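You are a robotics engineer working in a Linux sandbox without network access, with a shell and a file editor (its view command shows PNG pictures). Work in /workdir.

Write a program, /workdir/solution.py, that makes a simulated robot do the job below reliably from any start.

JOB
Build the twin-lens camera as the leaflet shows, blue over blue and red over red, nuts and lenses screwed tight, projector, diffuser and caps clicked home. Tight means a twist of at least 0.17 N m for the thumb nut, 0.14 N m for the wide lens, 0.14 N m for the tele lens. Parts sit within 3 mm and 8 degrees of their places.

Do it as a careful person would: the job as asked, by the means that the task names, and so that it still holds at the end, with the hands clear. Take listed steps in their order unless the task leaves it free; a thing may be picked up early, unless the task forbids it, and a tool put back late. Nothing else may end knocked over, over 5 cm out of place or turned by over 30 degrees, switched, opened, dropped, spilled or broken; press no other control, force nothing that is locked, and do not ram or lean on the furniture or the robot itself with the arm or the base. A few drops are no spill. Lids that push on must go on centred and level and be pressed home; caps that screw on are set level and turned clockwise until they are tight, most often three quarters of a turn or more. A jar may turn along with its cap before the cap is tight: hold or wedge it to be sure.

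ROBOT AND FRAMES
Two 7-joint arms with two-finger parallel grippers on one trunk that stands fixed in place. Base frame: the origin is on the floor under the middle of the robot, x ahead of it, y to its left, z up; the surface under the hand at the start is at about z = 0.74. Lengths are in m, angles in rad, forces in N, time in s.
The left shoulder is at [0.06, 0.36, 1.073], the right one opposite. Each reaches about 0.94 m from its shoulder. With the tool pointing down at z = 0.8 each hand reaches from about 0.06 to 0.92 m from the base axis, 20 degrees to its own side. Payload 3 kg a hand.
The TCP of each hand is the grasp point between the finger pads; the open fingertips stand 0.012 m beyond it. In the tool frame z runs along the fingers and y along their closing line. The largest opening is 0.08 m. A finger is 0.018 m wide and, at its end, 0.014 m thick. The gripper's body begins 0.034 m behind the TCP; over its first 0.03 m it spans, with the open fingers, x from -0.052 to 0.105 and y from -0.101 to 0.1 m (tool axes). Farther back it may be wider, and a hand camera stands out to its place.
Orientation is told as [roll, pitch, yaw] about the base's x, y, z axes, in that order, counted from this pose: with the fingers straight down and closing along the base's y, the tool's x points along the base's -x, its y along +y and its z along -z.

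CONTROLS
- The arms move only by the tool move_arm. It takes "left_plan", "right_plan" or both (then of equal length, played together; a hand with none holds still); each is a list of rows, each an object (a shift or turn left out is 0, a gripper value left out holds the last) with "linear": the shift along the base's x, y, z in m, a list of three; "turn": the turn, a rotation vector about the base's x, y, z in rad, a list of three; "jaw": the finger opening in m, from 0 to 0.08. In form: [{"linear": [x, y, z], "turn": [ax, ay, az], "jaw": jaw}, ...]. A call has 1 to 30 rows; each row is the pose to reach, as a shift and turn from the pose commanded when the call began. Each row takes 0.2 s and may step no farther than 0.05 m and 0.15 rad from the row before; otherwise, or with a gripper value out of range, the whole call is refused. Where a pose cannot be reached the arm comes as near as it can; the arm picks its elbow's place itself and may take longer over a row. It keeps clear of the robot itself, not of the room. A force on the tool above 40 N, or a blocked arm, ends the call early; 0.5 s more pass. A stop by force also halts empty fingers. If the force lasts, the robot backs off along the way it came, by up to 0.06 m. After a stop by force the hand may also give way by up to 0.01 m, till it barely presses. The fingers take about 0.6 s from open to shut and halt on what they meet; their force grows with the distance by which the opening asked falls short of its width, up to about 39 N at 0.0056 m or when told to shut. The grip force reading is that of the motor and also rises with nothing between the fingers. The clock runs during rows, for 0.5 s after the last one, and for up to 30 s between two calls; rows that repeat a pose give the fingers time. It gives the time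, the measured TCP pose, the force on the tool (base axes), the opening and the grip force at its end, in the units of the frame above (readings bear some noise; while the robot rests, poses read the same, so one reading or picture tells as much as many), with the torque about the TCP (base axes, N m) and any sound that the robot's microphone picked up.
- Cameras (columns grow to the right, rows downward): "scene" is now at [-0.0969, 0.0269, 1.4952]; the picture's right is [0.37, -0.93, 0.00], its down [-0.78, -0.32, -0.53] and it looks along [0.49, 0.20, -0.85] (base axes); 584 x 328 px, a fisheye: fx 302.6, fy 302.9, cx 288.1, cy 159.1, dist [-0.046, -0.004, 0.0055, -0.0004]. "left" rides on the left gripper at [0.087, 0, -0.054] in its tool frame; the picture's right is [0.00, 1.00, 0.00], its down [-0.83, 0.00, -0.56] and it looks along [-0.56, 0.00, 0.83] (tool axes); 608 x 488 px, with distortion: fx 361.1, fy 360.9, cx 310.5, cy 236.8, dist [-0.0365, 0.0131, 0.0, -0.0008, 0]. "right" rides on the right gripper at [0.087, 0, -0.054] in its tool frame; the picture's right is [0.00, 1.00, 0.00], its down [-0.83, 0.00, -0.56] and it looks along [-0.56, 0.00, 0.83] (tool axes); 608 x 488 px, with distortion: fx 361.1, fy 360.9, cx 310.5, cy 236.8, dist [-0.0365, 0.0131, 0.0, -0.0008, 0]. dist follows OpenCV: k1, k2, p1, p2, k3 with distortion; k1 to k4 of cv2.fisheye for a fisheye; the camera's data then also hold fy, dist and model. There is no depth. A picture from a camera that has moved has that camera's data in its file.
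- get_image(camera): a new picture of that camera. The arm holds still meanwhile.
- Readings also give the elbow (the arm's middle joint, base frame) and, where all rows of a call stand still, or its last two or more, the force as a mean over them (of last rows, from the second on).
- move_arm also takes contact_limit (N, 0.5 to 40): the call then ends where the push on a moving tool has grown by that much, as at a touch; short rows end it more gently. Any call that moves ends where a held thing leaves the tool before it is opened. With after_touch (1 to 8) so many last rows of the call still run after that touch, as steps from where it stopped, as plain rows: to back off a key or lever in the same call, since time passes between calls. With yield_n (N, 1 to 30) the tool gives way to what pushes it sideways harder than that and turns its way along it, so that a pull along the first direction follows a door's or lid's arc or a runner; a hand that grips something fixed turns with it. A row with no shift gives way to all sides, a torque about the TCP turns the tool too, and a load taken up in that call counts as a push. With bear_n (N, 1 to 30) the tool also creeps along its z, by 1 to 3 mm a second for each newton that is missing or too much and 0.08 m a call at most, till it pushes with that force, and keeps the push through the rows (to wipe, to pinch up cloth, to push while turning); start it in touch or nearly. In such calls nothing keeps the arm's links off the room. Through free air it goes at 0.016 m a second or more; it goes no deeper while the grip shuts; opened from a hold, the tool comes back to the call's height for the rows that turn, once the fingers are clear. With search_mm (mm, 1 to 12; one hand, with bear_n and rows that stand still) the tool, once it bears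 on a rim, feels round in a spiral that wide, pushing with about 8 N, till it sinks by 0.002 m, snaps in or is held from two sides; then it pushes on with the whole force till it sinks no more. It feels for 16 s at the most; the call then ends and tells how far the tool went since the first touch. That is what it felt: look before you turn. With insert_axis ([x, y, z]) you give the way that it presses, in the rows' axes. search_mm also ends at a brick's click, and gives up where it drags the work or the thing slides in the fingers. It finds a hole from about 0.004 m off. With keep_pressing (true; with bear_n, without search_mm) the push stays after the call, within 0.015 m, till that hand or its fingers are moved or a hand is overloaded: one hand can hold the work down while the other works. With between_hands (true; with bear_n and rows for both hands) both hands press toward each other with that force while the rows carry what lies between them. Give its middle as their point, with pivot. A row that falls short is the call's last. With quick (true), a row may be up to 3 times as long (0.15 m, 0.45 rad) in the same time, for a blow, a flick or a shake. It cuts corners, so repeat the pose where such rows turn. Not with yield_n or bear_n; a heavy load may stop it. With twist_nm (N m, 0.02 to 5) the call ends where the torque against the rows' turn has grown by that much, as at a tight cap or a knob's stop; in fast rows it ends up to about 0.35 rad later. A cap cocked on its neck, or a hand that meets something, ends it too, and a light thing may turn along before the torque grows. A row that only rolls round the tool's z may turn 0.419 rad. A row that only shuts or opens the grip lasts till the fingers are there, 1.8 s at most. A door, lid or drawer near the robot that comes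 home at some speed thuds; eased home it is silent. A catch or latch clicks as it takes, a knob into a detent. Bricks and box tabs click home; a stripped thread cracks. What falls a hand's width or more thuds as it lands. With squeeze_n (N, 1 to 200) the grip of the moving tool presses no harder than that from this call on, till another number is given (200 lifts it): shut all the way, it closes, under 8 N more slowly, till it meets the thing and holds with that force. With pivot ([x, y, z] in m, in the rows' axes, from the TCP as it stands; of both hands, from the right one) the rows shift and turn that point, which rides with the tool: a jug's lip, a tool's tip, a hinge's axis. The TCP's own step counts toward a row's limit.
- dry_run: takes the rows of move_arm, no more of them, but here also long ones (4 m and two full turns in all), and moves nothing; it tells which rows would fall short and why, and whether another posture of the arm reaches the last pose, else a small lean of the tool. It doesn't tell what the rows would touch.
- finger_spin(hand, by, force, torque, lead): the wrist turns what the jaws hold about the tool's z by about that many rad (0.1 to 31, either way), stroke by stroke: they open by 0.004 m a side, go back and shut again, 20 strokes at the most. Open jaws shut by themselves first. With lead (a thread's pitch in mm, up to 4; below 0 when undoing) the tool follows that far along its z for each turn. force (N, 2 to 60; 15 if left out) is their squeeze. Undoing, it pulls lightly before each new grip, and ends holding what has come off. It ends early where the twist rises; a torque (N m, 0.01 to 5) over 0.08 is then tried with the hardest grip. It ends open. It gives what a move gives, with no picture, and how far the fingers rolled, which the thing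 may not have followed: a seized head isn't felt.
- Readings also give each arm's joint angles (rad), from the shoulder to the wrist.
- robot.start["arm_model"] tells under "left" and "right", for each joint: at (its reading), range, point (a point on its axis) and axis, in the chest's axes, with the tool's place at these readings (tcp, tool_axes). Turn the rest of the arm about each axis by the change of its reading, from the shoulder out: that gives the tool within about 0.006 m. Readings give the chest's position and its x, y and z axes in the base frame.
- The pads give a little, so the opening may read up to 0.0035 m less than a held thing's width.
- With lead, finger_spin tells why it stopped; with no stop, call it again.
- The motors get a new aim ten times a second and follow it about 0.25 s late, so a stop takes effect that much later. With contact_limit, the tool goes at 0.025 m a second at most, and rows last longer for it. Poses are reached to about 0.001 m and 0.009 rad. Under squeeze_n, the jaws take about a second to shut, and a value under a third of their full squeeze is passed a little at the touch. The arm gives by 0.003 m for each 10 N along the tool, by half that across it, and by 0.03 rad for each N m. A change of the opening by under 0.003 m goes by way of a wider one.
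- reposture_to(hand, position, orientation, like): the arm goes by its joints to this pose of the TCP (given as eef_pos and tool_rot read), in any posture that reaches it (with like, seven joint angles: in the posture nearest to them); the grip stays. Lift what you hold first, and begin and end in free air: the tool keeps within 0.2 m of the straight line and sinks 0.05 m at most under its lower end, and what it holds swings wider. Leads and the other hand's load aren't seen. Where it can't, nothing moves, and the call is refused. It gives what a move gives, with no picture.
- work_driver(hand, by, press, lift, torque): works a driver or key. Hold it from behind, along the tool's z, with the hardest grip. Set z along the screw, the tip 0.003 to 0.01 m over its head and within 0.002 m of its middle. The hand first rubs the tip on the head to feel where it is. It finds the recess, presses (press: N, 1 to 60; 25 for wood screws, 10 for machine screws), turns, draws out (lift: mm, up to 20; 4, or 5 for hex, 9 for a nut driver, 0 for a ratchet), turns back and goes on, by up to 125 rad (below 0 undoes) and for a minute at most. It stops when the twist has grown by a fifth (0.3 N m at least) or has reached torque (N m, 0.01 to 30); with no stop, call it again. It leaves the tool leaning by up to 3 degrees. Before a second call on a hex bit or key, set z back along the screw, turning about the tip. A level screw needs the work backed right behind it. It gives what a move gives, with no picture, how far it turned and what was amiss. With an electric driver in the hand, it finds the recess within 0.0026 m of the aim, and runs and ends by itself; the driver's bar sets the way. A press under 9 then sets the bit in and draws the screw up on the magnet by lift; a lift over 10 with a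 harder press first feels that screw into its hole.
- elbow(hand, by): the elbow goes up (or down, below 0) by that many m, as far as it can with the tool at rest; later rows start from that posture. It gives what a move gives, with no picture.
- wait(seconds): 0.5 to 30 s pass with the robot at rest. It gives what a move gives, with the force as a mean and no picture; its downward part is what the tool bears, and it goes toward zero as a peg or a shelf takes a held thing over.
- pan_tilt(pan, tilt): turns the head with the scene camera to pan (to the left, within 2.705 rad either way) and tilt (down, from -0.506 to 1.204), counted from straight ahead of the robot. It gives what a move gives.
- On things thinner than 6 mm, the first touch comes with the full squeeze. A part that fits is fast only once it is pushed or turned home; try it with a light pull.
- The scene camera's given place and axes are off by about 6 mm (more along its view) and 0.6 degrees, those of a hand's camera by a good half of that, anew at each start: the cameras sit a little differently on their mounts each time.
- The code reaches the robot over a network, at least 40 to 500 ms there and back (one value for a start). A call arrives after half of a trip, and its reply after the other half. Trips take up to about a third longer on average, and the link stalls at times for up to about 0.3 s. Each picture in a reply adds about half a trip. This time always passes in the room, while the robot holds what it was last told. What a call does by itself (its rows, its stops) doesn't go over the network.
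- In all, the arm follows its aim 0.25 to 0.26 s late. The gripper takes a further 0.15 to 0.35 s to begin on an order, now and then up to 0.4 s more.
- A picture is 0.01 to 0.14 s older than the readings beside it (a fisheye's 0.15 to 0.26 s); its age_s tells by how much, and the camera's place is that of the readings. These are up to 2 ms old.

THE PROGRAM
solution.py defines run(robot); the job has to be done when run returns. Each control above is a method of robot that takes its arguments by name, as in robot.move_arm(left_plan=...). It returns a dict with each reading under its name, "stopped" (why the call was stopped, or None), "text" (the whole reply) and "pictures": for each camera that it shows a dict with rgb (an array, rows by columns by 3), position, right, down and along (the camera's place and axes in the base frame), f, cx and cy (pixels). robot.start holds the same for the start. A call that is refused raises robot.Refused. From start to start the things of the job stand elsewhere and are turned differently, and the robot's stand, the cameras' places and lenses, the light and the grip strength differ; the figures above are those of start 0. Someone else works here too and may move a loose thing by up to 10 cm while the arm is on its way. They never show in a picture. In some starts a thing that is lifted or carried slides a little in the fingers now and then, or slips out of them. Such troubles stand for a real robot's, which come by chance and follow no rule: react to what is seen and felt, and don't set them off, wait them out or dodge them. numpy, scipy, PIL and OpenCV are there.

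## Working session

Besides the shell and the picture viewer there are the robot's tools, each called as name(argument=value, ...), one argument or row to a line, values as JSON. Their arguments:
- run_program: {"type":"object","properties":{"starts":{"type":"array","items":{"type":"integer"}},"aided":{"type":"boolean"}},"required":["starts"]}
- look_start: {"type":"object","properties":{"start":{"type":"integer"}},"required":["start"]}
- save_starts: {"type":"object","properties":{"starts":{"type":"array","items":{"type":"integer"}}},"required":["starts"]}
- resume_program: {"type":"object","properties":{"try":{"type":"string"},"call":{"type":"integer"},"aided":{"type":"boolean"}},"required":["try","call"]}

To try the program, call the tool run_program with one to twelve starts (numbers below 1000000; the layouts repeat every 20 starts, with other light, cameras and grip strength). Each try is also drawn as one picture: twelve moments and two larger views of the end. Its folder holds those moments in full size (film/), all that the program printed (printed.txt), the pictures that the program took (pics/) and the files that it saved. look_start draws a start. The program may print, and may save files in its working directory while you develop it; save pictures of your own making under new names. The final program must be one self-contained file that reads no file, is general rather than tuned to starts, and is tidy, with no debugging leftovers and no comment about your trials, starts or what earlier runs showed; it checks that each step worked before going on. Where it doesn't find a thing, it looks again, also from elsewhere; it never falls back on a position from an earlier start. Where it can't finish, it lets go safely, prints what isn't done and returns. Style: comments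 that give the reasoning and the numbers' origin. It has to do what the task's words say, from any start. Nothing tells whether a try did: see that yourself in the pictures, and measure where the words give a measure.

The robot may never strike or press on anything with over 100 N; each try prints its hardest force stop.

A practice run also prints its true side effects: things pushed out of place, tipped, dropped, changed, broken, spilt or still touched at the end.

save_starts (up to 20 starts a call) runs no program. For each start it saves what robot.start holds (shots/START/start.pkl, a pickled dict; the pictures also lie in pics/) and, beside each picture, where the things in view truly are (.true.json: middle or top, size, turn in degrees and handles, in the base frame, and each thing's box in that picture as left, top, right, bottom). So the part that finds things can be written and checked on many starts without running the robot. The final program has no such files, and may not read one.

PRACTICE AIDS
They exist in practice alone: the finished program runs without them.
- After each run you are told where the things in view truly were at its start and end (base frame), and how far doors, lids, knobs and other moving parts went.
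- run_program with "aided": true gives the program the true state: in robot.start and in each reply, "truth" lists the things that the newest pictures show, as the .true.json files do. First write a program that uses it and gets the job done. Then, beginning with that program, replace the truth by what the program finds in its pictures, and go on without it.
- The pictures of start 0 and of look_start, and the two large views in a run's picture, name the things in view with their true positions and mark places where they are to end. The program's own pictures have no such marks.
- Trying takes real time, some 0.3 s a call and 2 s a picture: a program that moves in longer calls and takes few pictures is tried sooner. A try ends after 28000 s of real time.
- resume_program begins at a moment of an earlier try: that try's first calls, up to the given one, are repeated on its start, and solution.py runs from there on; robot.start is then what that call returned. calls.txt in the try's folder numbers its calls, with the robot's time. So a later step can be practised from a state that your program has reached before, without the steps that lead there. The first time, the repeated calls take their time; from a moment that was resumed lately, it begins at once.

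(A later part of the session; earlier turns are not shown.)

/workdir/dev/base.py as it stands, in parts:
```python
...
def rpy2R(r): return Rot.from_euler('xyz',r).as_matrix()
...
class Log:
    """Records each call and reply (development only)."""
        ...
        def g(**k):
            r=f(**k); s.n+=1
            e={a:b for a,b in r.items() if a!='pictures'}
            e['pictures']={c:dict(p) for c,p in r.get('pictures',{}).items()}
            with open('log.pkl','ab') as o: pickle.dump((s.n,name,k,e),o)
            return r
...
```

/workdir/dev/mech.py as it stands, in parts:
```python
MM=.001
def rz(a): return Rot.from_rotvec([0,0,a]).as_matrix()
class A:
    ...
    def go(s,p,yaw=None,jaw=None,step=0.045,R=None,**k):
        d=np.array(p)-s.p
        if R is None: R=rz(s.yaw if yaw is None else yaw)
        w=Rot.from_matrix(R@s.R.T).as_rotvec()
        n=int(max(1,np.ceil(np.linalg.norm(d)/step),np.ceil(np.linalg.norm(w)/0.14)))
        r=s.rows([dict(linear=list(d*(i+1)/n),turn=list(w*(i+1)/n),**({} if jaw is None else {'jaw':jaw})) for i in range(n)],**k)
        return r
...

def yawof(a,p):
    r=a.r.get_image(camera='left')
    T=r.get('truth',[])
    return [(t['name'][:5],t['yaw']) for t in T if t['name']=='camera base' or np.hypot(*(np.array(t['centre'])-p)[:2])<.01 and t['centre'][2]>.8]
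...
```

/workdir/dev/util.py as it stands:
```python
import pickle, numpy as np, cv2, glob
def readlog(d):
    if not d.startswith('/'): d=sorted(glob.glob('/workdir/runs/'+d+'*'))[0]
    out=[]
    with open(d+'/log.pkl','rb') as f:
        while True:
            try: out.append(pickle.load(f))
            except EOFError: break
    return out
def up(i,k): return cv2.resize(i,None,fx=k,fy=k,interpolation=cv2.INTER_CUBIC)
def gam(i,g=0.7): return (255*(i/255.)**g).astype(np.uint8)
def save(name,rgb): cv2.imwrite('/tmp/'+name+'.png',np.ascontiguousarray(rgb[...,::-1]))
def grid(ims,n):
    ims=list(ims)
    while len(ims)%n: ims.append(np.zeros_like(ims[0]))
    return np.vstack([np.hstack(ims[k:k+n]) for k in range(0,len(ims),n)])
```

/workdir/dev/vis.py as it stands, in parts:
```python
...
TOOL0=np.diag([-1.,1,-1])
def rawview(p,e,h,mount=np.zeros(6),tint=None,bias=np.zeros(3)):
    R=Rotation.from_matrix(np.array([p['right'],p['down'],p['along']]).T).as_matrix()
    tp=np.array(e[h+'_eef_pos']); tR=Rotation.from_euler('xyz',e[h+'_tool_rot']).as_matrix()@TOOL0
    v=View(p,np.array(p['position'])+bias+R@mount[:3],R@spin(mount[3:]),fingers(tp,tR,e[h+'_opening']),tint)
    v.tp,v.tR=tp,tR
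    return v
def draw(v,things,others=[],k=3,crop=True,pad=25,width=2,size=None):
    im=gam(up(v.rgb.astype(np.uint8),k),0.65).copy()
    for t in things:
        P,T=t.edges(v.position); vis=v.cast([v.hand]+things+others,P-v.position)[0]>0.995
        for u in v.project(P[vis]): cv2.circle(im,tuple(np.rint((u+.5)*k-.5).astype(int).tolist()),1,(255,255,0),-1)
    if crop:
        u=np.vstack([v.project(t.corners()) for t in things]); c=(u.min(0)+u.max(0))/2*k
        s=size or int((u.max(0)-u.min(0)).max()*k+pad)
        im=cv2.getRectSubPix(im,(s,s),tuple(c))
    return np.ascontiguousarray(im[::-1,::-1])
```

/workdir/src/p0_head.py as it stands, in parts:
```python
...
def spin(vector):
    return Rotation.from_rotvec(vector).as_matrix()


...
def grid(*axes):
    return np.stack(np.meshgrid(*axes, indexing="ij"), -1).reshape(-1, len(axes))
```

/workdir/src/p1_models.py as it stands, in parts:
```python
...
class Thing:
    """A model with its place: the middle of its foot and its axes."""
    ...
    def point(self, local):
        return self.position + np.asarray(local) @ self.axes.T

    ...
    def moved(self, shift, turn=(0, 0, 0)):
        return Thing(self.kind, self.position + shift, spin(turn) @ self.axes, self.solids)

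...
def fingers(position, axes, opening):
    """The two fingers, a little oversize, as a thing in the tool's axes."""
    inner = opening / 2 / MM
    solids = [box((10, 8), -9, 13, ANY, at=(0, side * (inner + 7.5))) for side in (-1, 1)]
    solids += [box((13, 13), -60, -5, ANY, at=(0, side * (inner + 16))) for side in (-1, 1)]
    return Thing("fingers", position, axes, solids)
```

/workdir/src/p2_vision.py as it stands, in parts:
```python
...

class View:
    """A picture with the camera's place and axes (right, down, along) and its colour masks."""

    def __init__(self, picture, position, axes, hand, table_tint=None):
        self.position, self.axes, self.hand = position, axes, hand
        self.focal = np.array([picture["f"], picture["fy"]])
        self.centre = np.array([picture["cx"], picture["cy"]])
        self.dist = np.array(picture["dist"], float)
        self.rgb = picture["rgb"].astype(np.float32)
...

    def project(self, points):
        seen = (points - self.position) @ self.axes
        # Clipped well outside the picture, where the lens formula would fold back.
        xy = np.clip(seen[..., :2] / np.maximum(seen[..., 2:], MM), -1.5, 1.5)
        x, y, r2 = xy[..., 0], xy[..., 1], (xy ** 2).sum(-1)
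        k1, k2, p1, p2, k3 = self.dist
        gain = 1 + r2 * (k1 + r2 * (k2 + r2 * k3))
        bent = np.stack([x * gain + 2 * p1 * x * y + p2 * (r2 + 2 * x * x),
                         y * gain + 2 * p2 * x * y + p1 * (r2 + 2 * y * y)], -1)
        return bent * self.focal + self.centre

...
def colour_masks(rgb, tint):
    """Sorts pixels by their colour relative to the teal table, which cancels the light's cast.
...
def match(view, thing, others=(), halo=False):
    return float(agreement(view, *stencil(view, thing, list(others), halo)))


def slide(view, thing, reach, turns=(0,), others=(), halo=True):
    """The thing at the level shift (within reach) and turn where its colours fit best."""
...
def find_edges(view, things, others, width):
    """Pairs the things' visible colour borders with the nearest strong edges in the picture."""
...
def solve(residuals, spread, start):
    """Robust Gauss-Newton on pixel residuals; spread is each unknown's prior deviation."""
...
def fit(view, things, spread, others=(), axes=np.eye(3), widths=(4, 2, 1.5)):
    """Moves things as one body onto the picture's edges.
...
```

resume_program(
  try="011_start118",
  call=251,
  aided=true,
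)

```text
start 118: the program ran to its end; ended at 1058 s after 228 calls; force stops 0; side effects: none; picture: runs/013_start118/film.png
truly, at the start (base frame, m): camera base middle [0.539, 0.203, 0.771], turned -94.0 degrees; sensor board middle [0.384, 0.341, 0.747], turned 41.0 degrees; filter cell middle [0.442, 0.286, 0.747], turned 167.0 degrees; light baffle middle [0.483, 0.415, 0.751], turned 138.0 degrees; spacer middle [0.581, 0.029, 0.755], turned 154.0 degrees; sensor board middle [0.367, 0.145, 0.747], turned 134.0 degrees; filter cell middle [0.647, 0.296, 0.747], turned -17.0 degrees; light baffle middle [0.409, 0.478, 0.751], turned -75.0 degrees; spacer middle [0.702, 0.176, 0.755], turned -136.0 degrees; front plate middle [0.596, 0.532, 0.759], turned -115.0 degrees; thumb nut middle [0.441, 0.116, 0.747], turned -1.0 degrees; thumb nut middle [0.607, -0.042, 0.747], turned -27.0 degrees; dot projector middle [0.494, -0.119, 0.753], turned -67.0 degrees; diffuser middle [0.457, 0.232, 0.749], turned -66.0 degrees; wide lens middle [0.661, 0.122, 0.76], turned -178.0 degrees; lens cap middle [0.336, 0.054, 0.746], turned 124.0 degrees
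truly, at the end (base frame, m): camera base middle [0.527, 0.202, 0.771], turned -96.0 degrees; sensor board middle [0.384, 0.341, 0.747], turned 41.0 degrees; filter cell middle [0.442, 0.286, 0.747], turned 167.0 degrees; light baffle middle [0.483, 0.415, 0.751], turned 138.0 degrees; spacer middle [0.536, 0.3, 0.773], turned 49.0 degrees; sensor board middle [0.367, 0.145, 0.747], turned 134.0 degrees; filter cell middle [0.647, 0.296, 0.747], turned -17.0 degrees; light baffle middle [0.409, 0.478, 0.751], turned -75.0 degrees; front plate middle [0.527, 0.203, 0.793], turned -95.0 degrees; thumb nut middle [0.537, 0.3, 0.801], turned -136.0 degrees; thumb nut middle [0.518, 0.105, 0.801], turned -142.0 degrees; dot projector middle [0.494, -0.119, 0.753], turned -67.0 degrees; diffuser middle [0.527, 0.203, 0.798], turned -161.0 degrees; wide lens middle [0.532, 0.253, 0.814], turned 53.0 degrees; lens cap middle [0.336, 0.054, 0.746], turned 124.0 degrees; tele lens middle [0.522, 0.153, 0.824], turned -83.0 degrees
base [0.529, 0.202, 0.771] -95.0
start [('camer', -95.0), ('thumb', -135.0)]
0.1 rolled 0.02 True [-0.14, 0.08, 0.05, 0.09, -0.07] [1.0, -1.1, 0.6] 0.0226 [('camer', -95.0), ('thumb', -133.0)]
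0.15 rolled 0.02 True [-0.07, -0.15, 0.01, -0.04, -0.06] [-1.0, -0.5, 0.7] 0.0225 [('camer', -95.0), ('thumb', -132.0)]
0.2 rolled 0.02 True [-0.16, -0.1, -0.06, -0.04, -0.09] [-1.5, -0.8, 1.3] 0.0227 [('camer', -95.0), ('thumb', -132.0)]
0.25 rolled 0.02 True [-0.13, -0.04, -0.13, -0.08, 0.03] [-1.7, -0.1, 1.8] 0.0223 [('camer', -95.0), ('thumb', -131.0)]
0.3 rolled 0.06 True [-0.16, -0.07, -0.08, -0.01, -0.07] [0.4, 0.7, -0.3] 0.0224 [('camer', -95.0), ('thumb', -133.0)]
0.35 rolled 0.15 True [-0.21, -0.08, -0.05, 0.01, 0.0] [0.2, -1.4, 0.5] 0.0224 [('camer', -95.0), ('thumb', -138.0)]
0.4 rolled 0.23 True [-0.11, 0.03, -0.06, 0.01, 0.08] [-1.5, -0.2, 0.7] 0.0227 [('camer', -96.0), ('thumb', -141.0)]
0.4 rolled 0.25 True [-0.03, 0.0, 0.06, 0.07, 0.03] [0.6, -0.2, 0.5] 0.0226 [('camer', -96.0), ('thumb', -142.0)]
start [('camer', -96.0), ('wide ', 61.0)]
0.1 rolled 0.01 True [-0.09, -0.14, -0.15, -0.15, -0.1] [0.2, 0.4, -0.3] 0.0391 [('camer', -95.0), ('wide ', 61.0)]
0.15 rolled 0.01 True [0.0, -0.02, -0.09, -0.04, -0.06] [0.4, 0.7, 0.0] 0.0394 [('camer', -95.0), ('wide ', 61.0)]
0.2 rolled 0.02 True [-0.17, -0.23, -0.23, -0.2, -0.23] [-0.1, 0.2, -0.7] 0.0393 [('camer', -95.0), ('wide ', 59.0)]
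0.25 rolled 0.05 True [-0.23, -0.21, -0.26, -0.24, -0.2] [0.4, 0.9, 1.2] 0.0391 [('camer', -95.0), ('wide ', 56.0)]
0.3 rolled 0.06 True [0.03, 0.05, 0.0, 0.06, 0.04] [-0.5, 0.4, -0.6] 0.0392 [('camer', -95.0), ('wide ', 53.0)]
0.35 rolled 0.01 True [-0.07, -0.04, -0.05, -0.04, -0.06] [0.1, -0.3, -0.5] 0.039 [('camer', -96.0), ('wide ', 52.0)]
start [('camer', -96.0), ('thumb', -119.0)]
0.3 rolled 0.09 True [-0.09, 0.05, -0.02, 0.02, 0.03] [1.1, 0.1, -0.2] 0.0228 [('camer', -96.0), ('thumb', -125.0)]
0.3 rolled 0.03 True [-0.07, 0.04, 0.05, 0.1, 0.17] [-0.8, -0.7, -0.3] 0.0226 [('camer', -96.0), ('thumb', -130.0)]
0.3 rolled 0.02 True [-0.19, -0.15, -0.09, 0.11, -0.09] [-0.1, 0.0, 0.9] 0.0229 [('camer', -96.0), ('thumb', -131.0)]
0.4 rolled 0.12 True [-0.14, -0.14, 0.03, -0.02, -0.04] [-1.6, 0.4, 0.7] 0.0226 [('camer', -96.0), ('thumb', -136.0)]
```

```bash
cd /workdir && nproc && ls runs | tail -5
python3 - <<'E'
import sys; sys.path.insert(0,'/workdir/dev')
from vis import *
L=readlog('004')
prev=None
for n,name,k,e in L:
    if name=='get_image':
        p=e['pictures']['left']
        Rc=np.array([p['right'],p['down'],p['along']]).T
        tR=Rotation.from_euler('xyz',prev[3]['left_tool_rot']).as_matrix()@TOOL0
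        M=tR.T@Rc
        if 'M0' not in globals(): M0=M
        print(n,prev[1],Rotation.from_matrix(M@M0.T).as_rotvec()*1000,(tR.T@(np.array(p['position'])-prev[3]['left_eef_pos']))*1000,p['age_s'])
    prev=(n,name,k,e)
L=readlog('008')
for n,name,k,e in L[112:120]:
    if 'left_opening' in e: print(n,name,e['left_eef_pos'],e['left_opening'],e['left_grasp_force'],e['stopped'],[l for l in e['text'].split('\n') if 'heard' in l])
E
```

```text
2
009_start118
010_start118
011_start118
012_start118
013_start118
3 wait [0. 0. 0.] [ 88.06   0.56 -53.3 ] 0.035
6 wait [ 0.61  0.91 -0.2 ] [ 87.48   0.67 -53.15] 0.018
9 wait [-0.7  -0.26 -0.3 ] [ 87.83   0.7  -53.15] 0.044
12 wait [ 0.06 -0.66  0.05] [ 87.33   1.1  -53.23] 0.016
15 wait [-0.31  0.31 -1.38] [ 86.96   1.28 -53.16] 0.032
18 wait [-1.22  1.07 -0.2 ] [ 87.35   1.19 -53.43] 0.021
21 wait [ 0.28 -0.89  0.79] [ 86.07   1.54 -53.35] 0.036
24 wait [ 1.14  0.36 -0.43] [ 86.11   1.67 -53.69] 0.026
27 wait [ 0.62 -1.04 -0.83] [ 85.98   1.41 -53.69] 0.035
30 wait [-0.93  0.56 -1.28] [ 88.33   0.15 -53.72] 0.038
33 wait [ 0.97  0.83 -1.49] [ 88.07   0.62 -52.73] 0.037
36 wait [-1.19  0.87 -0.82] [ 87.88   0.55 -53.48] 0.043
39 wait [-0.97  1.06 -0.04] [ 87.99  -0.83 -52.88] 0.037
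42 wait [-0.4   1.14 -0.01] [ 87.59  -0.82 -52.87] 0.02
45 wait [-0.22  2.04 -0.03] [ 87.85  -0.64 -53.01] 0.036
48 wait [-0.23  0.72  0.16] [ 86.9   -1.32 -53.13] 0.024
51 wait [-0.8   0.3   0.02] [ 86.83  -1.53 -53.1 ] 0.023
54 wait [ 1.3   1.08 -0.48] [ 87.08  -1.62 -53.34] 0.013
57 wait [-0.89 -1.03 -1.84] [ 87.95   0.5  -53.25] 0.042
60 wait [-0.24  0.09 -0.56] [ 88.05   0.66 -53.38] 0.02
63 wait [-0.16 -0.01 -0.45] [ 88.03   0.25 -53.18] 0.026
66 wait [-0.24  0.15 -0.43] [ 88.25   0.7  -53.38] 0.029
69 wait [-1.31  1.17 -0.46] [ 88.11   0.05 -53.32] 0.031
72 wait [-1.31  0.17 -0.42] [ 88.16   0.05 -53.24] 0.02
113 move_arm [0.4827, 0.4148, 0.7633] 0.0492 0.2 None []
114 move_arm [0.4828, 0.4148, 0.7634] 0.0325 12.9 None []
116 move_arm [0.4829, 0.4163, 0.7932] 0.0175 0.1 stopped in row 3 (left hand): the held thing left the tool; the commanded pose is now the measured one []
117 move_arm [0.4841, 0.4148, 0.8803] 0.0 0.0 None []
118 move_arm [0.483, 0.4151, 0.8801] 0.0 0.1 None []
119 move_arm [0.54, 0.2525, 0.8802] 0.0 0.0 None []
120 move_arm [0.5437, 0.2533, 0.8121] 0.0 0.0 None []
```

```bash
cd /workdir && python3 - <<'E'
s=open('src/p2_vision.py').read()
old=s[s.index('class View:'):s.index('    def project(self')]
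new='''def camera_axes(picture):
    axes = np.transpose([picture["right"], picture["down"], picture["along"]])
    return Rotation.from_matrix(axes).as_matrix()


class View:
    """A hand camera's picture, with its colour masks and the fingers that stand in it."""

    def __init__(self, picture, hand, mount, table_tint=None):
        self.hand, self.told_axes = hand, camera_axes(picture)
        self.focal = np.array([picture["f"], picture["fy"]])
        self.centre = np.array([picture["cx"], picture["cy"]])
        self.dist = np.array(picture["dist"], float)
        self.rgb = picture["rgb"].astype(np.float32)
        self.size = np.array(self.rgb.shape[1::-1])
        self.tint, self.masks = colour_masks(self.rgb, table_tint)
        self.remount(mount)

    def remount(self, mount):
        """Places the camera by its offset from the TCP and a small turn, in its own axes."""
        self.position = self.hand.position + self.told_axes @ mount[:3]
        self.axes = self.told_axes @ spin(mount[3:])

'''
s=s.replace(old,new)
s+='''

def fit_mount(views, thing, mount, others=()):
    """Solves for the camera's mount and the thing's place together, from views all round it.

    An error of the mount turns with the hand while the thing stays put; that tells them apart.
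    """
    others, x = list(others), np.zeros(10)
    # The priors are the stated mount errors, then a wide one for x, y and yaw and 1 mm for z.
    spread = np.r_[[4 * MM] * 3, [0.006] * 3, 0.02, 0.02, MM, 0.1]
    loose = (5 * MM, 5 * MM, 3 * MM, 0.005, 0.005, 0.03)
    seen = [fit(v, [slide(v, thing, 10 * MM, (0,), others)], loose, others)[0][0] for v in views]
    for width in (2, 2, 1.5):
        edges = [find_edges(view, [t], others, width) for view, t in zip(views, seen)]
        local = [t.local(e.points) for t, e in zip(seen, edges)]

        def residuals(x):
            placed, rows = thing.moved(x[6:9], UP * x[9]), []
            for view, e, points in zip(views, edges, local):
                view.remount(mount + x[:6])
                rows.append(((view.project(placed.point(points)) - e.pixels) * e.normals).sum(1))
            return np.concatenate(rows)

        x = solve(residuals, spread, x)
        share = (abs(residuals(x)) < 1).sum() / max(1, sum(e.expected for e in edges))
        seen = [thing.moved(x[6:9], UP * x[9])] * len(views)
    return mount + x[:6], seen[0], share
'''
open('src/p2_vision.py','w').write(s)
v=open('dev/vis.py').read()
v=v[:v.index('def rawview')]+'''import util
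def hand_of(e,h):
    return fingers(np.array(e[h+'_eef_pos']),Rotation.from_euler('xyz',e[h+'_tool_rot']).as_matrix()@TOOL0,e[h+'_opening'])
def logviews(run,mount=None,lo=0,hi=10**9):
    """views of a log: (n, side, view, truth)"""
    out=[]; last=None; tint={}; m0={}
    for n,name,k,e in readlog(run):
        if name=='get_image':
            h=k['camera']
            if h=='scene': continue
            p=e['pictures'][h]; hand=hand_of(last,h)
            if h not in m0: m0[h]=np.r_[(np.array(p['position'])-hand.position)@camera_axes(p),0,0,0]
            if not lo<=n<=hi and h in tint: continue
            v=View(p,hand,(mount or {}).get(h,m0[h]),tint.get(h)); tint[h]=v.tint; v.m0=m0[h]; v.n=n; v.side=h; v.truth=e.get('truth')
            if lo<=n<=hi: out.append(v)
        elif 'left_eef_pos' in e: last=e
    return out
'''+v[v.index('def draw'):]
open('dev/vis.py','w').write(v)
E
cat > dev/t_cal.py <<'E'
from vis import *
import time
V=logviews('004')[:22]
base=Thing('base',[.451,.345,.74],rz(np.radians(-79)))
t=time.time()
m,b,sh=fit_mount(V,base,V[0].m0); print(time.time()-t,m*1000,b.position*1000,np.degrees(b.yaw),sh)
np.save('/tmp/m0.npy',m)
for v in V:
    (f,),s=fit(v,[b],(3*MM,3*MM,0,0,0,.03)); print(v.n,(v.hand.position-b.position)*1000,np.round(Rotation.from_matrix(v.hand.axes@TOOL0).as_euler('xyz'),2),(f.position-b.position)*1000,round((f.yaw-b.yaw)*1000,1),round(s,2),round(match(v,b),2))
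for sub in ([0,6,12,15],[1,7,13,16],[2,8,14,17],[0,3,6,9,12,15]):
    m2,b2,sh=fit_mount([V[i] for i in sub],base,V[0].m0); print(sub,(m2-m)*1000,(b2.position-b.position)*1000,sh)
for v in V: v.remount(m)
save('a',util.grid([draw(V[i],[b],k=2,crop=False) for i in (0,9,13,20)],2))
E
cd dev && python3 t_cal.py
```

```text
2.2410943508148193 [ -2.44 -40.83 -97.04  -5.26  -4.57   6.06] [451.32 344.61 739.64] -79.36468182521895 0.8627438189053428
3 [-26.02  -5.31 130.76] [0.   0.   0.19] [0.01 0.05 0.  ] 0.6 0.83 0.9
6 [ 24.48   5.29 132.16] [0.   0.45 0.19] [-0.09 -0.08  0.  ] 1.0 0.93 0.95
9 [ 4.88  0.99 96.76] [0.   0.1  0.19] [-0.09 -0.18  0.  ] -0.1 0.79 0.93
12 [-12.82 -21.31 131.66] [0. 0. 1.] [-0.06  0.04  0.  ] -0.5 0.89 0.93
15 [ 14.38  21.79 130.86] [0.   0.45 1.  ] [0.   0.16 0.  ] 0.2 0.88 0.95
18 [ 3.98  3.79 97.86] [-0.   0.1  1. ] [0.08 0.15 0.  ] 0.4 0.84 0.95
21 [  4.48 -25.01 133.16] [-0.  -0.   1.8] [-0.03  0.33  0.  ] 0.4 0.91 0.91
24 [ -5.42  25.39 132.36] [0.   0.45 1.8 ] [0.17 0.33 0.  ] 0.0 0.83 0.88
27 [-1.22  4.69 99.26] [-0.   0.1  1.8] [-0.05 -0.    0.  ] 0.1 0.9 0.93
30 [-24.62  -3.41 130.96] [-0.    0.    0.19] [-0.11  0.1   0.  ] 0.7 0.85 0.92
33 [ 24.98   5.89 131.96] [0.   0.45 0.19] [ 0.05 -0.17  0.  ] 0.6 0.94 0.92
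36 [ 3.48  1.49 98.26] [0.   0.1  0.19] [-0.27 -0.03  0.  ] 1.1 0.8 0.96
39 [-20.12  17.39 131.86] [ 0.  -0.  -0.7] [0.19 0.01 0.  ] -0.6 0.89 0.9
42 [ 20.58 -16.91 132.46] [ 0.    0.45 -0.7 ] [-0.02 -0.01  0.  ] 0.7 0.95 0.83
45 [  3.18  -2.11 100.46] [-0.   0.1 -0.7] [ 0.11 -0.14  0.  ] -0.3 0.83 0.94
48 [ -2.42  25.69 131.56] [ 0.   0.  -1.5] [ 0.05 -0.16  0.  ] -2.0 0.94 0.93
51 [  1.18 -24.21 130.66] [ 0.    0.45 -1.5 ] [-0.05  0.02  0.  ] 0.6 0.95 0.96
54 [ 0.48 -3.91 97.26] [ 0.   0.1 -1.5] [ 0.18 -0.32  0.  ] -2.0 0.95 0.91
57 [ 44.28  -7.61 148.16] [-0.    0.    0.19] [-0.13 -0.03  0.  ] -0.1 0.8 0.92
60 [-115.02  -10.71  146.06] [ 0.   -0.    0.19] [-0.07 -0.14  0.  ] 0.5 0.94 0.83
63 [-37.32  72.19 147.06] [ 0.   -0.    0.19] [ 0.02 -0.04  0.  ] -0.1 0.83 0.91
66 [-34.82 -87.61 147.36] [ 0.   -0.    0.19] [-0.07 -0.12  0.  ] 1.0 0.82 0.96
[0, 6, 12, 15] [-0.45 -0.33 -0.06 -1.7   2.15 -3.84] [0.03 0.05 0.28] 0.8838276836158192
[1, 7, 13, 16] [ 0.3   0.41 -0.42  1.51 -0.81 -8.41] [0.01 0.16 0.03] 0.9257206208425721
[2, 8, 14, 17] [-0.47 -0.15 -0.   -1.44  2.55 -5.59] [ 0.03 -0.18  0.23] 0.8386346004654771
[0, 3, 6, 9, 12, 15] [-0.5  -0.02 -0.3  -1.26  2.23 -3.79] [0.02 0.03 0.53] 0.8710634413509812
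```

```bash
cd /workdir && python3 - <<'E'
s=open('dev/mech.py').read()
i=s.index('def yawof')
s=s[:i]+'''
def shot(a,p,R,jaw=.08):
    a.go(p,R=R,jaw=jaw); a.last=a.r.wait(seconds=.5); a.r.get_image(camera='left')
def run(robot):
    robot=Log(robot); a=A(robot,'left'); b=A(robot,'right')
    b.go([.32,-.36,1.05]); a.last=b.last
    for k,yaw in enumerate((1.4,.7,0,0,-.7,-1.5,-2.3,-2.9)):
        R=rz(yaw); shot(a,BP+R@[0.0,.05*(-1)**k,.11+.03*(k%3==0)],R)
    a.go([.5,.2,.95],-1.5); a.go([.5,.2,.95],0)
    for x,y,h in ((.384,.341,14),(.442,.286,14),(.409,.478,23),(.596,.532,24),(.457,.232,17),(.367,.145,14),(.441,.116,14),(.336,.054,12),(.475,.044,60),(.581,.029,30),(.661,.122,40),(.701,-.046,12),(.494,-.119,27)):
        top=np.array([x,y,.74+h*MM])
        a.go([x,y,.9],0)
        shot(a,top+[0,0,.06],rz(0)); shot(a,top+[0,0,.035],rz(-1.0 if h!=24 else -2.0)); a.go(top+[0,0,.06],0)
        shot(a,top+[0.0,0,.055],rpy2R([0,-.35,0]))
        a.go([x,y,.9],0)
'''
open('dev/mech2.py','w').write(s)
E
cat dev/base.py dev/mech2.py > solution.py
```

```text
(no output)
```

run_program(
  starts=[118],
  aided=true,
)

```text
start 118: the program ran to its end; ended at 211 s after 183 calls; force stops 0; side effects: none; picture: runs/014_start118/film.png
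truly, at the start (base frame, m): camera base middle [0.539, 0.203, 0.771], turned -94.0 degrees; sensor board middle [0.384, 0.341, 0.747], turned 41.0 degrees; filter cell middle [0.442, 0.286, 0.747], turned 167.0 degrees; light baffle middle [0.483, 0.415, 0.751], turned 138.0 degrees; spacer middle [0.581, 0.029, 0.755], turned 154.0 degrees; sensor board middle [0.367, 0.145, 0.747], turned 134.0 degrees; filter cell middle [0.647, 0.296, 0.747], turned -17.0 degrees; light baffle middle [0.409, 0.478, 0.751], turned -75.0 degrees; spacer middle [0.702, 0.176, 0.755], turned -136.0 degrees; front plate middle [0.596, 0.532, 0.759], turned -115.0 degrees; thumb nut middle [0.441, 0.116, 0.747], turned -1.0 degrees; thumb nut middle [0.607, -0.042, 0.747], turned -27.0 degrees; dot projector middle [0.494, -0.119, 0.753], turned -67.0 degrees; diffuser middle [0.457, 0.232, 0.749], turned -66.0 degrees; wide lens middle [0.661, 0.122, 0.76], turned -178.0 degrees; lens cap middle [0.336, 0.054, 0.746], turned 124.0 degrees
truly, at the end (base frame, m): spacer middle [0.581, 0.029, 0.755], turned 154.0 degrees; front plate middle [0.596, 0.532, 0.759], turned -115.0 degrees; thumb nut middle [0.607, -0.042, 0.747], turned -27.0 degrees; dot projector middle [0.494, -0.119, 0.753], turned -67.0 degrees; wide lens middle [0.661, 0.122, 0.76], turned -178.0 degrees; tele lens middle [0.475, 0.044, 0.77], turned 8.0 degrees; lens cap middle [0.701, -0.046, 0.746], turned 121.0 degrees; highlighter middle [0.885, -0.24, 0.749], turned -65.0 degrees
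```

```bash
cd /workdir/dev && cat > t_dim.py <<'E'
from vis import *
V=logviews('014')
base=Thing('base',[.539,.203,.74],rz(np.radians(-94)))
m,b,sh=fit_mount(V[:8],base,V[0].m0); print(m*1000,b.position*1000,np.degrees(b.yaw),sh)
np.save('/tmp/m118.npy',m)
for v in V: v.remount(m)
P=[('board',.384,.341,41),('filter',.442,.286,0),('baffle',.409,.478,0),('plate',.596,.532,-115),('diffuser',.457,.232,0),('board',.367,.145,134),('nut',.441,.116,0),('blue cap',.336,.054,0),('tele',.475,.044,0),('spacer',.581,.029,0),('wide',.661,.122,0),('red cap',.701,-.046,0),('projector',.494,-.119,0)]
ims={}
if __name__=='__main__':
  for i,(k,x,y,yaw) in enumerate(P):
    t=Thing(k,[x,y,.754 if k=='plate' else .74],rz(np.radians(yaw)))
    out=[]
    for v in V[8+3*i:11+3*i]:
        (f,),s=fit(v,[t],(3*MM,3*MM,0,0,0,.03 if k in('board','plate') else 0))
        (g,),s2=fit(v,[t],(3*MM,3*MM,3*MM,0,0,.03 if k in('board','plate') else 0))
        out.append('%s %.2f m%.2f dz%.1f'%(((f.position-t.position)*1000)[:2],s,match(v,f,halo=True),(g.position-t.position)[2]*1000))
        ims.setdefault(k,[]).append(cv2.resize(draw(v,[f],k=5,pad=0),(440,440),interpolation=cv2.INTER_AREA))
    print(k,out)
  ks=sys.argv[1].split(',')
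  save('a',util.grid([im for k in ks for im in ims[k][1:3]],4))
E
sed -i 's/cv2.circle(im,tuple(np.rint((u+.5)\*k-.5).astype(int).tolist()),1,/cv2.circle(im,tuple(np.rint((u+.5)*k-.5).astype(int).tolist()),1+(k>3),/' vis.py
python3 t_dim.py board,filter,baffle,diffuser,nut,spacer
```

```text
[ -1.05 -40.33 -90.91  -4.4    4.1    2.28] [538.99 202.45 740.2 ] -93.68146307314824 0.8660648489314665
board ['[-0.19  0.03] 0.82 m0.94 dz-0.6', '[-0.48 -0.18] 0.82 m0.95 dz-0.5', '[-0.07 -0.13] 0.94 m0.94 dz-0.5']
filter ['[0.56 0.27] 0.70 m0.92 dz-0.3', '[0.28 0.37] 0.71 m0.92 dz-0.1', '[0.45 0.47] 0.70 m0.94 dz-0.9']
baffle ['[-0.21 -0.09] 0.99 m0.98 dz-0.3', '[-0.02 -0.16] 0.94 m0.98 dz-0.4', '[ 0.13 -0.02] 0.94 m0.99 dz-0.6']
plate ['[ 0.37 -0.1 ] 0.85 m0.95 dz0.0', '[-0.08  0.39] 0.76 m0.93 dz0.0', '[0.48 0.23] 0.80 m0.95 dz0.0']
diffuser ['[0. 0.] 0.00 m0.00 dz0.0', '[0. 0.] 0.00 m0.00 dz0.0', '[0. 0.] 0.00 m0.00 dz0.0']
board ['[0.74 0.18] 0.74 m0.95 dz-0.4', '[ 0.72 -0.29] 0.71 m0.93 dz-0.4', '[0.63 0.04] 0.84 m0.95 dz-0.8']
nut ['[ 0.24 -0.15] 0.77 m1.00 dz-0.3', '[ 0.41 -0.2 ] 0.74 m1.00 dz0.3', '[0.5  0.09] 0.71 m1.00 dz0.1']
blue cap ['[-0.6   0.13] 0.90 m1.00 dz-0.6', '[-0.56  0.81] 0.94 m1.00 dz-0.4', '[-0.69  0.18] 0.86 m0.99 dz-0.6']
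tele ['[ 0.03 -0.03] 0.46 m0.90 dz1.4', '[ 0.24 -0.45] 0.44 m0.92 dz0.3', '[ 0.03 -0.05] 0.41 m0.92 dz-0.1']
spacer ['[-0.3   0.22] 0.59 m0.99 dz1.3', '[0.04 0.82] 0.60 m1.00 dz2.3', '[-0.7   0.31] 0.48 m0.99 dz0.9']
wide ['[0.35 0.36] 0.38 m0.93 dz-2.5', '[ 0.31 -0.17] 0.49 m0.91 dz0.2', '[0.99 0.12] 0.53 m0.85 dz-0.4']
red cap ['[-0.34  0.01] 0.96 m0.98 dz-0.1', '[-0.07  0.33] 0.99 m0.99 dz-0.2', '[-0.06  0.45] 0.95 m0.98 dz-0.4']
projector ['[ 0.57 -0.14] 0.76 m0.92 dz-1.3', '[ 0.49 -0.17] 0.69 m0.94 dz-1.2', '[0.26 0.13] 0.62 m0.91 dz-2.1']
```

View /tmp/a.png

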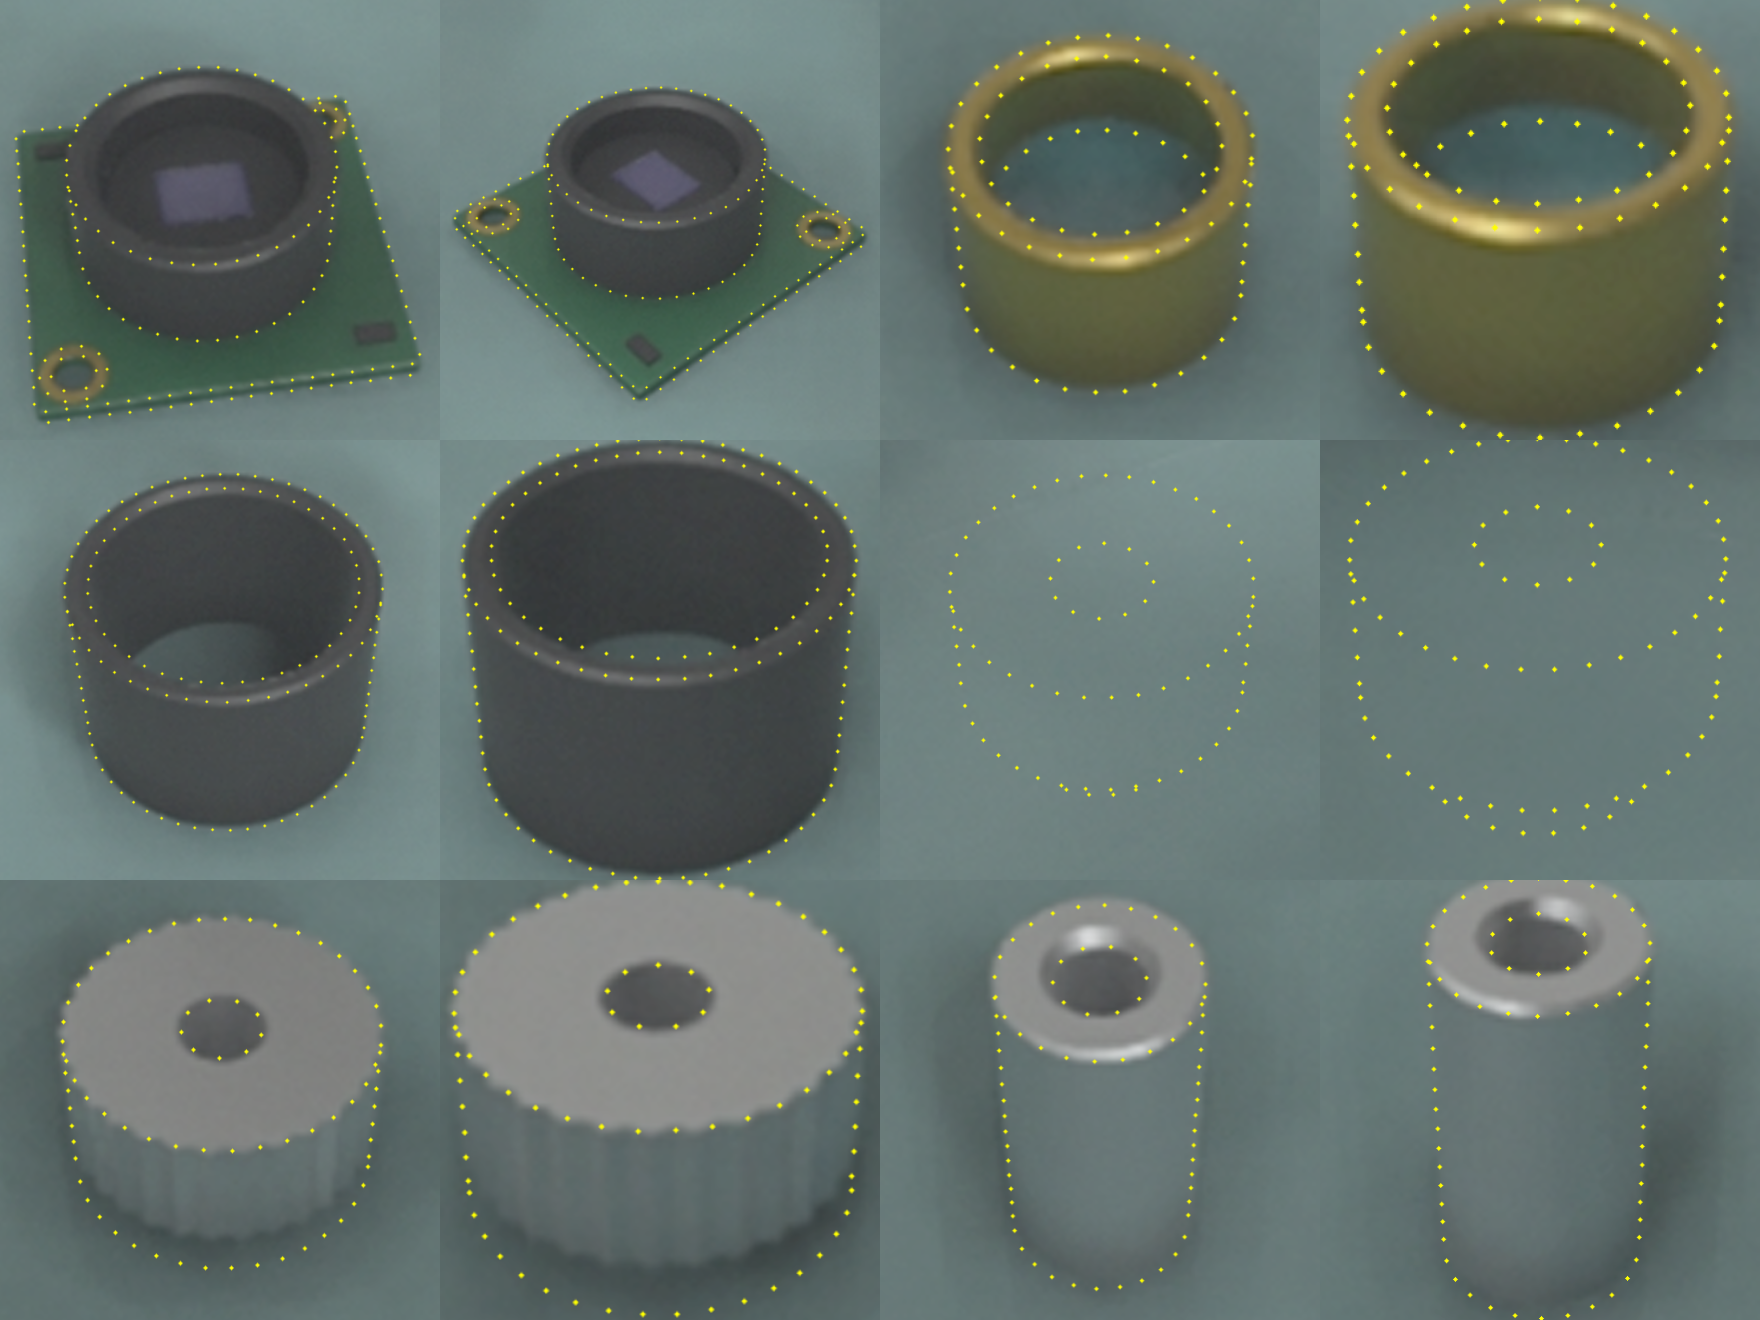

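```bash
cd /workdir/dev && python3 t_dim.py "tele,wide,projector,blue cap,red cap,plate" >/dev/null; python3 - <<'E'
import sys; sys.path.insert(0,'/workdir/dev')
from util import *
last=None
for n,name,k,e in readlog('014'):
    if 'left_eef_pos' in e: p=e['left_eef_pos'];t=e['time_s']
    for x in e.get('truth') or []:
        if x['name']=='diffuser' and x['centre']!=last: print(n,t,p,x); last=x['centre']
        if x['name']=='diffuser': seen=n
        if x['name']=='diffuser' and name=='get_image': print('seen',n,t,p)
E
```

```text
1 2.9 [0.4208, 0.3004, 1.0288] {'name': 'diffuser', 'centre': [0.457, 0.232, 0.749], 'size': [0.024, 0.024, 0.018], 'yaw': -66.0, 'tilt': 0, 'foot_top_z': [0.74, 0.757]}
seen 4 6.5 [0.4901, 0.2117, 0.8987]
seen 7 9.3 [0.5705, 0.1651, 0.8667]
seen 10 12.3 [0.5395, 0.2519, 0.8688]
seen 13 14.6 [0.5355, 0.1525, 0.8996]
seen 16 17.6 [0.5756, 0.243, 0.8669]
seen 19 20.5 [0.4875, 0.1992, 0.8681]
seen 22 23.6 [0.5772, 0.1683, 0.8965]
seen 25 26.4 [0.5263, 0.2501, 0.8689]
seen 31 36.7 [0.3842, 0.3398, 0.8142]
seen 34 40.0 [0.382, 0.3382, 0.7886]
seen 38 45.9 [0.3848, 0.3406, 0.8093]
seen 43 54.0 [0.4428, 0.2848, 0.8123]
seen 46 58.1 [0.442, 0.2865, 0.7919]
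seen 50 62.9 [0.4418, 0.2861, 0.809]
seen 55 69.4 [0.4128, 0.4813, 0.8239]
seen 58 72.8 [0.4069, 0.4796, 0.7976]
seen 62 77.7 [0.4076, 0.4784, 0.8186]
seen 67 83.8 [0.5937, 0.5323, 0.8248]
seen 70 88.5 [0.5999, 0.5336, 0.7962]
seen 74 94.6 [0.596, 0.5325, 0.8186]
77 99.0 [0.4576, 0.2328, 0.8188] {'name': 'diffuser', 'centre': [0.439, 0.241, 0.749], 'size': [0.024, 0.024, 0.018], 'yaw': -65.0, 'tilt': 0, 'foot_top_z': [0.74, 0.758]}
78 100.1 [0.458, 0.233, 0.8183] {'name': 'diffuser', 'centre': [0.408, 0.256, 0.749], 'size': [0.024, 0.024, 0.018], 'yaw': -62.0, 'tilt': 0, 'foot_top_z': [0.74, 0.757]}
seen 79 100.1 [0.458, 0.233, 0.8183]
seen 82 103.5 [0.4587, 0.2307, 0.7909]
seen 86 108.1 [0.4571, 0.2324, 0.8129]
seen 91 112.8 [0.372, 0.1449, 0.8146]
seen 94 116.1 [0.3641, 0.1423, 0.7854]
seen 98 120.8 [0.3667, 0.1445, 0.8087]
seen 103 125.4 [0.4429, 0.113, 0.8146]
seen 106 128.8 [0.4408, 0.1185, 0.7921]
seen 110 133.3 [0.441, 0.1161, 0.8089]
seen 115 138.2 [0.337, 0.0573, 0.809]
seen 118 141.6 [0.3343, 0.0525, 0.7879]
seen 122 146.2 [0.3351, 0.0539, 0.8073]
seen 127 150.7 [0.4757, 0.0436, 0.8579]
seen 130 154.0 [0.4727, 0.0418, 0.8355]
seen 134 158.7 [0.4746, 0.0437, 0.8545]
seen 139 163.3 [0.578, 0.0289, 0.8301]
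seen 142 166.7 [0.5825, 0.0285, 0.8058]
seen 146 171.2 [0.5814, 0.029, 0.8254]
seen 151 175.8 [0.6615, 0.1201, 0.8369]
seen 154 179.2 [0.6611, 0.1221, 0.8167]
seen 158 183.7 [0.6606, 0.1221, 0.8354]
seen 163 188.7 [0.7045, -0.0503, 0.8134]
seen 166 192.1 [0.7024, -0.0465, 0.7867]
seen 170 196.6 [0.6997, -0.0455, 0.8075]
seen 175 201.6 [0.4917, -0.1203, 0.8262]
seen 178 205.0 [0.4977, -0.1212, 0.8038]
seen 182 209.6 [0.4929, -0.119, 0.8218]
```

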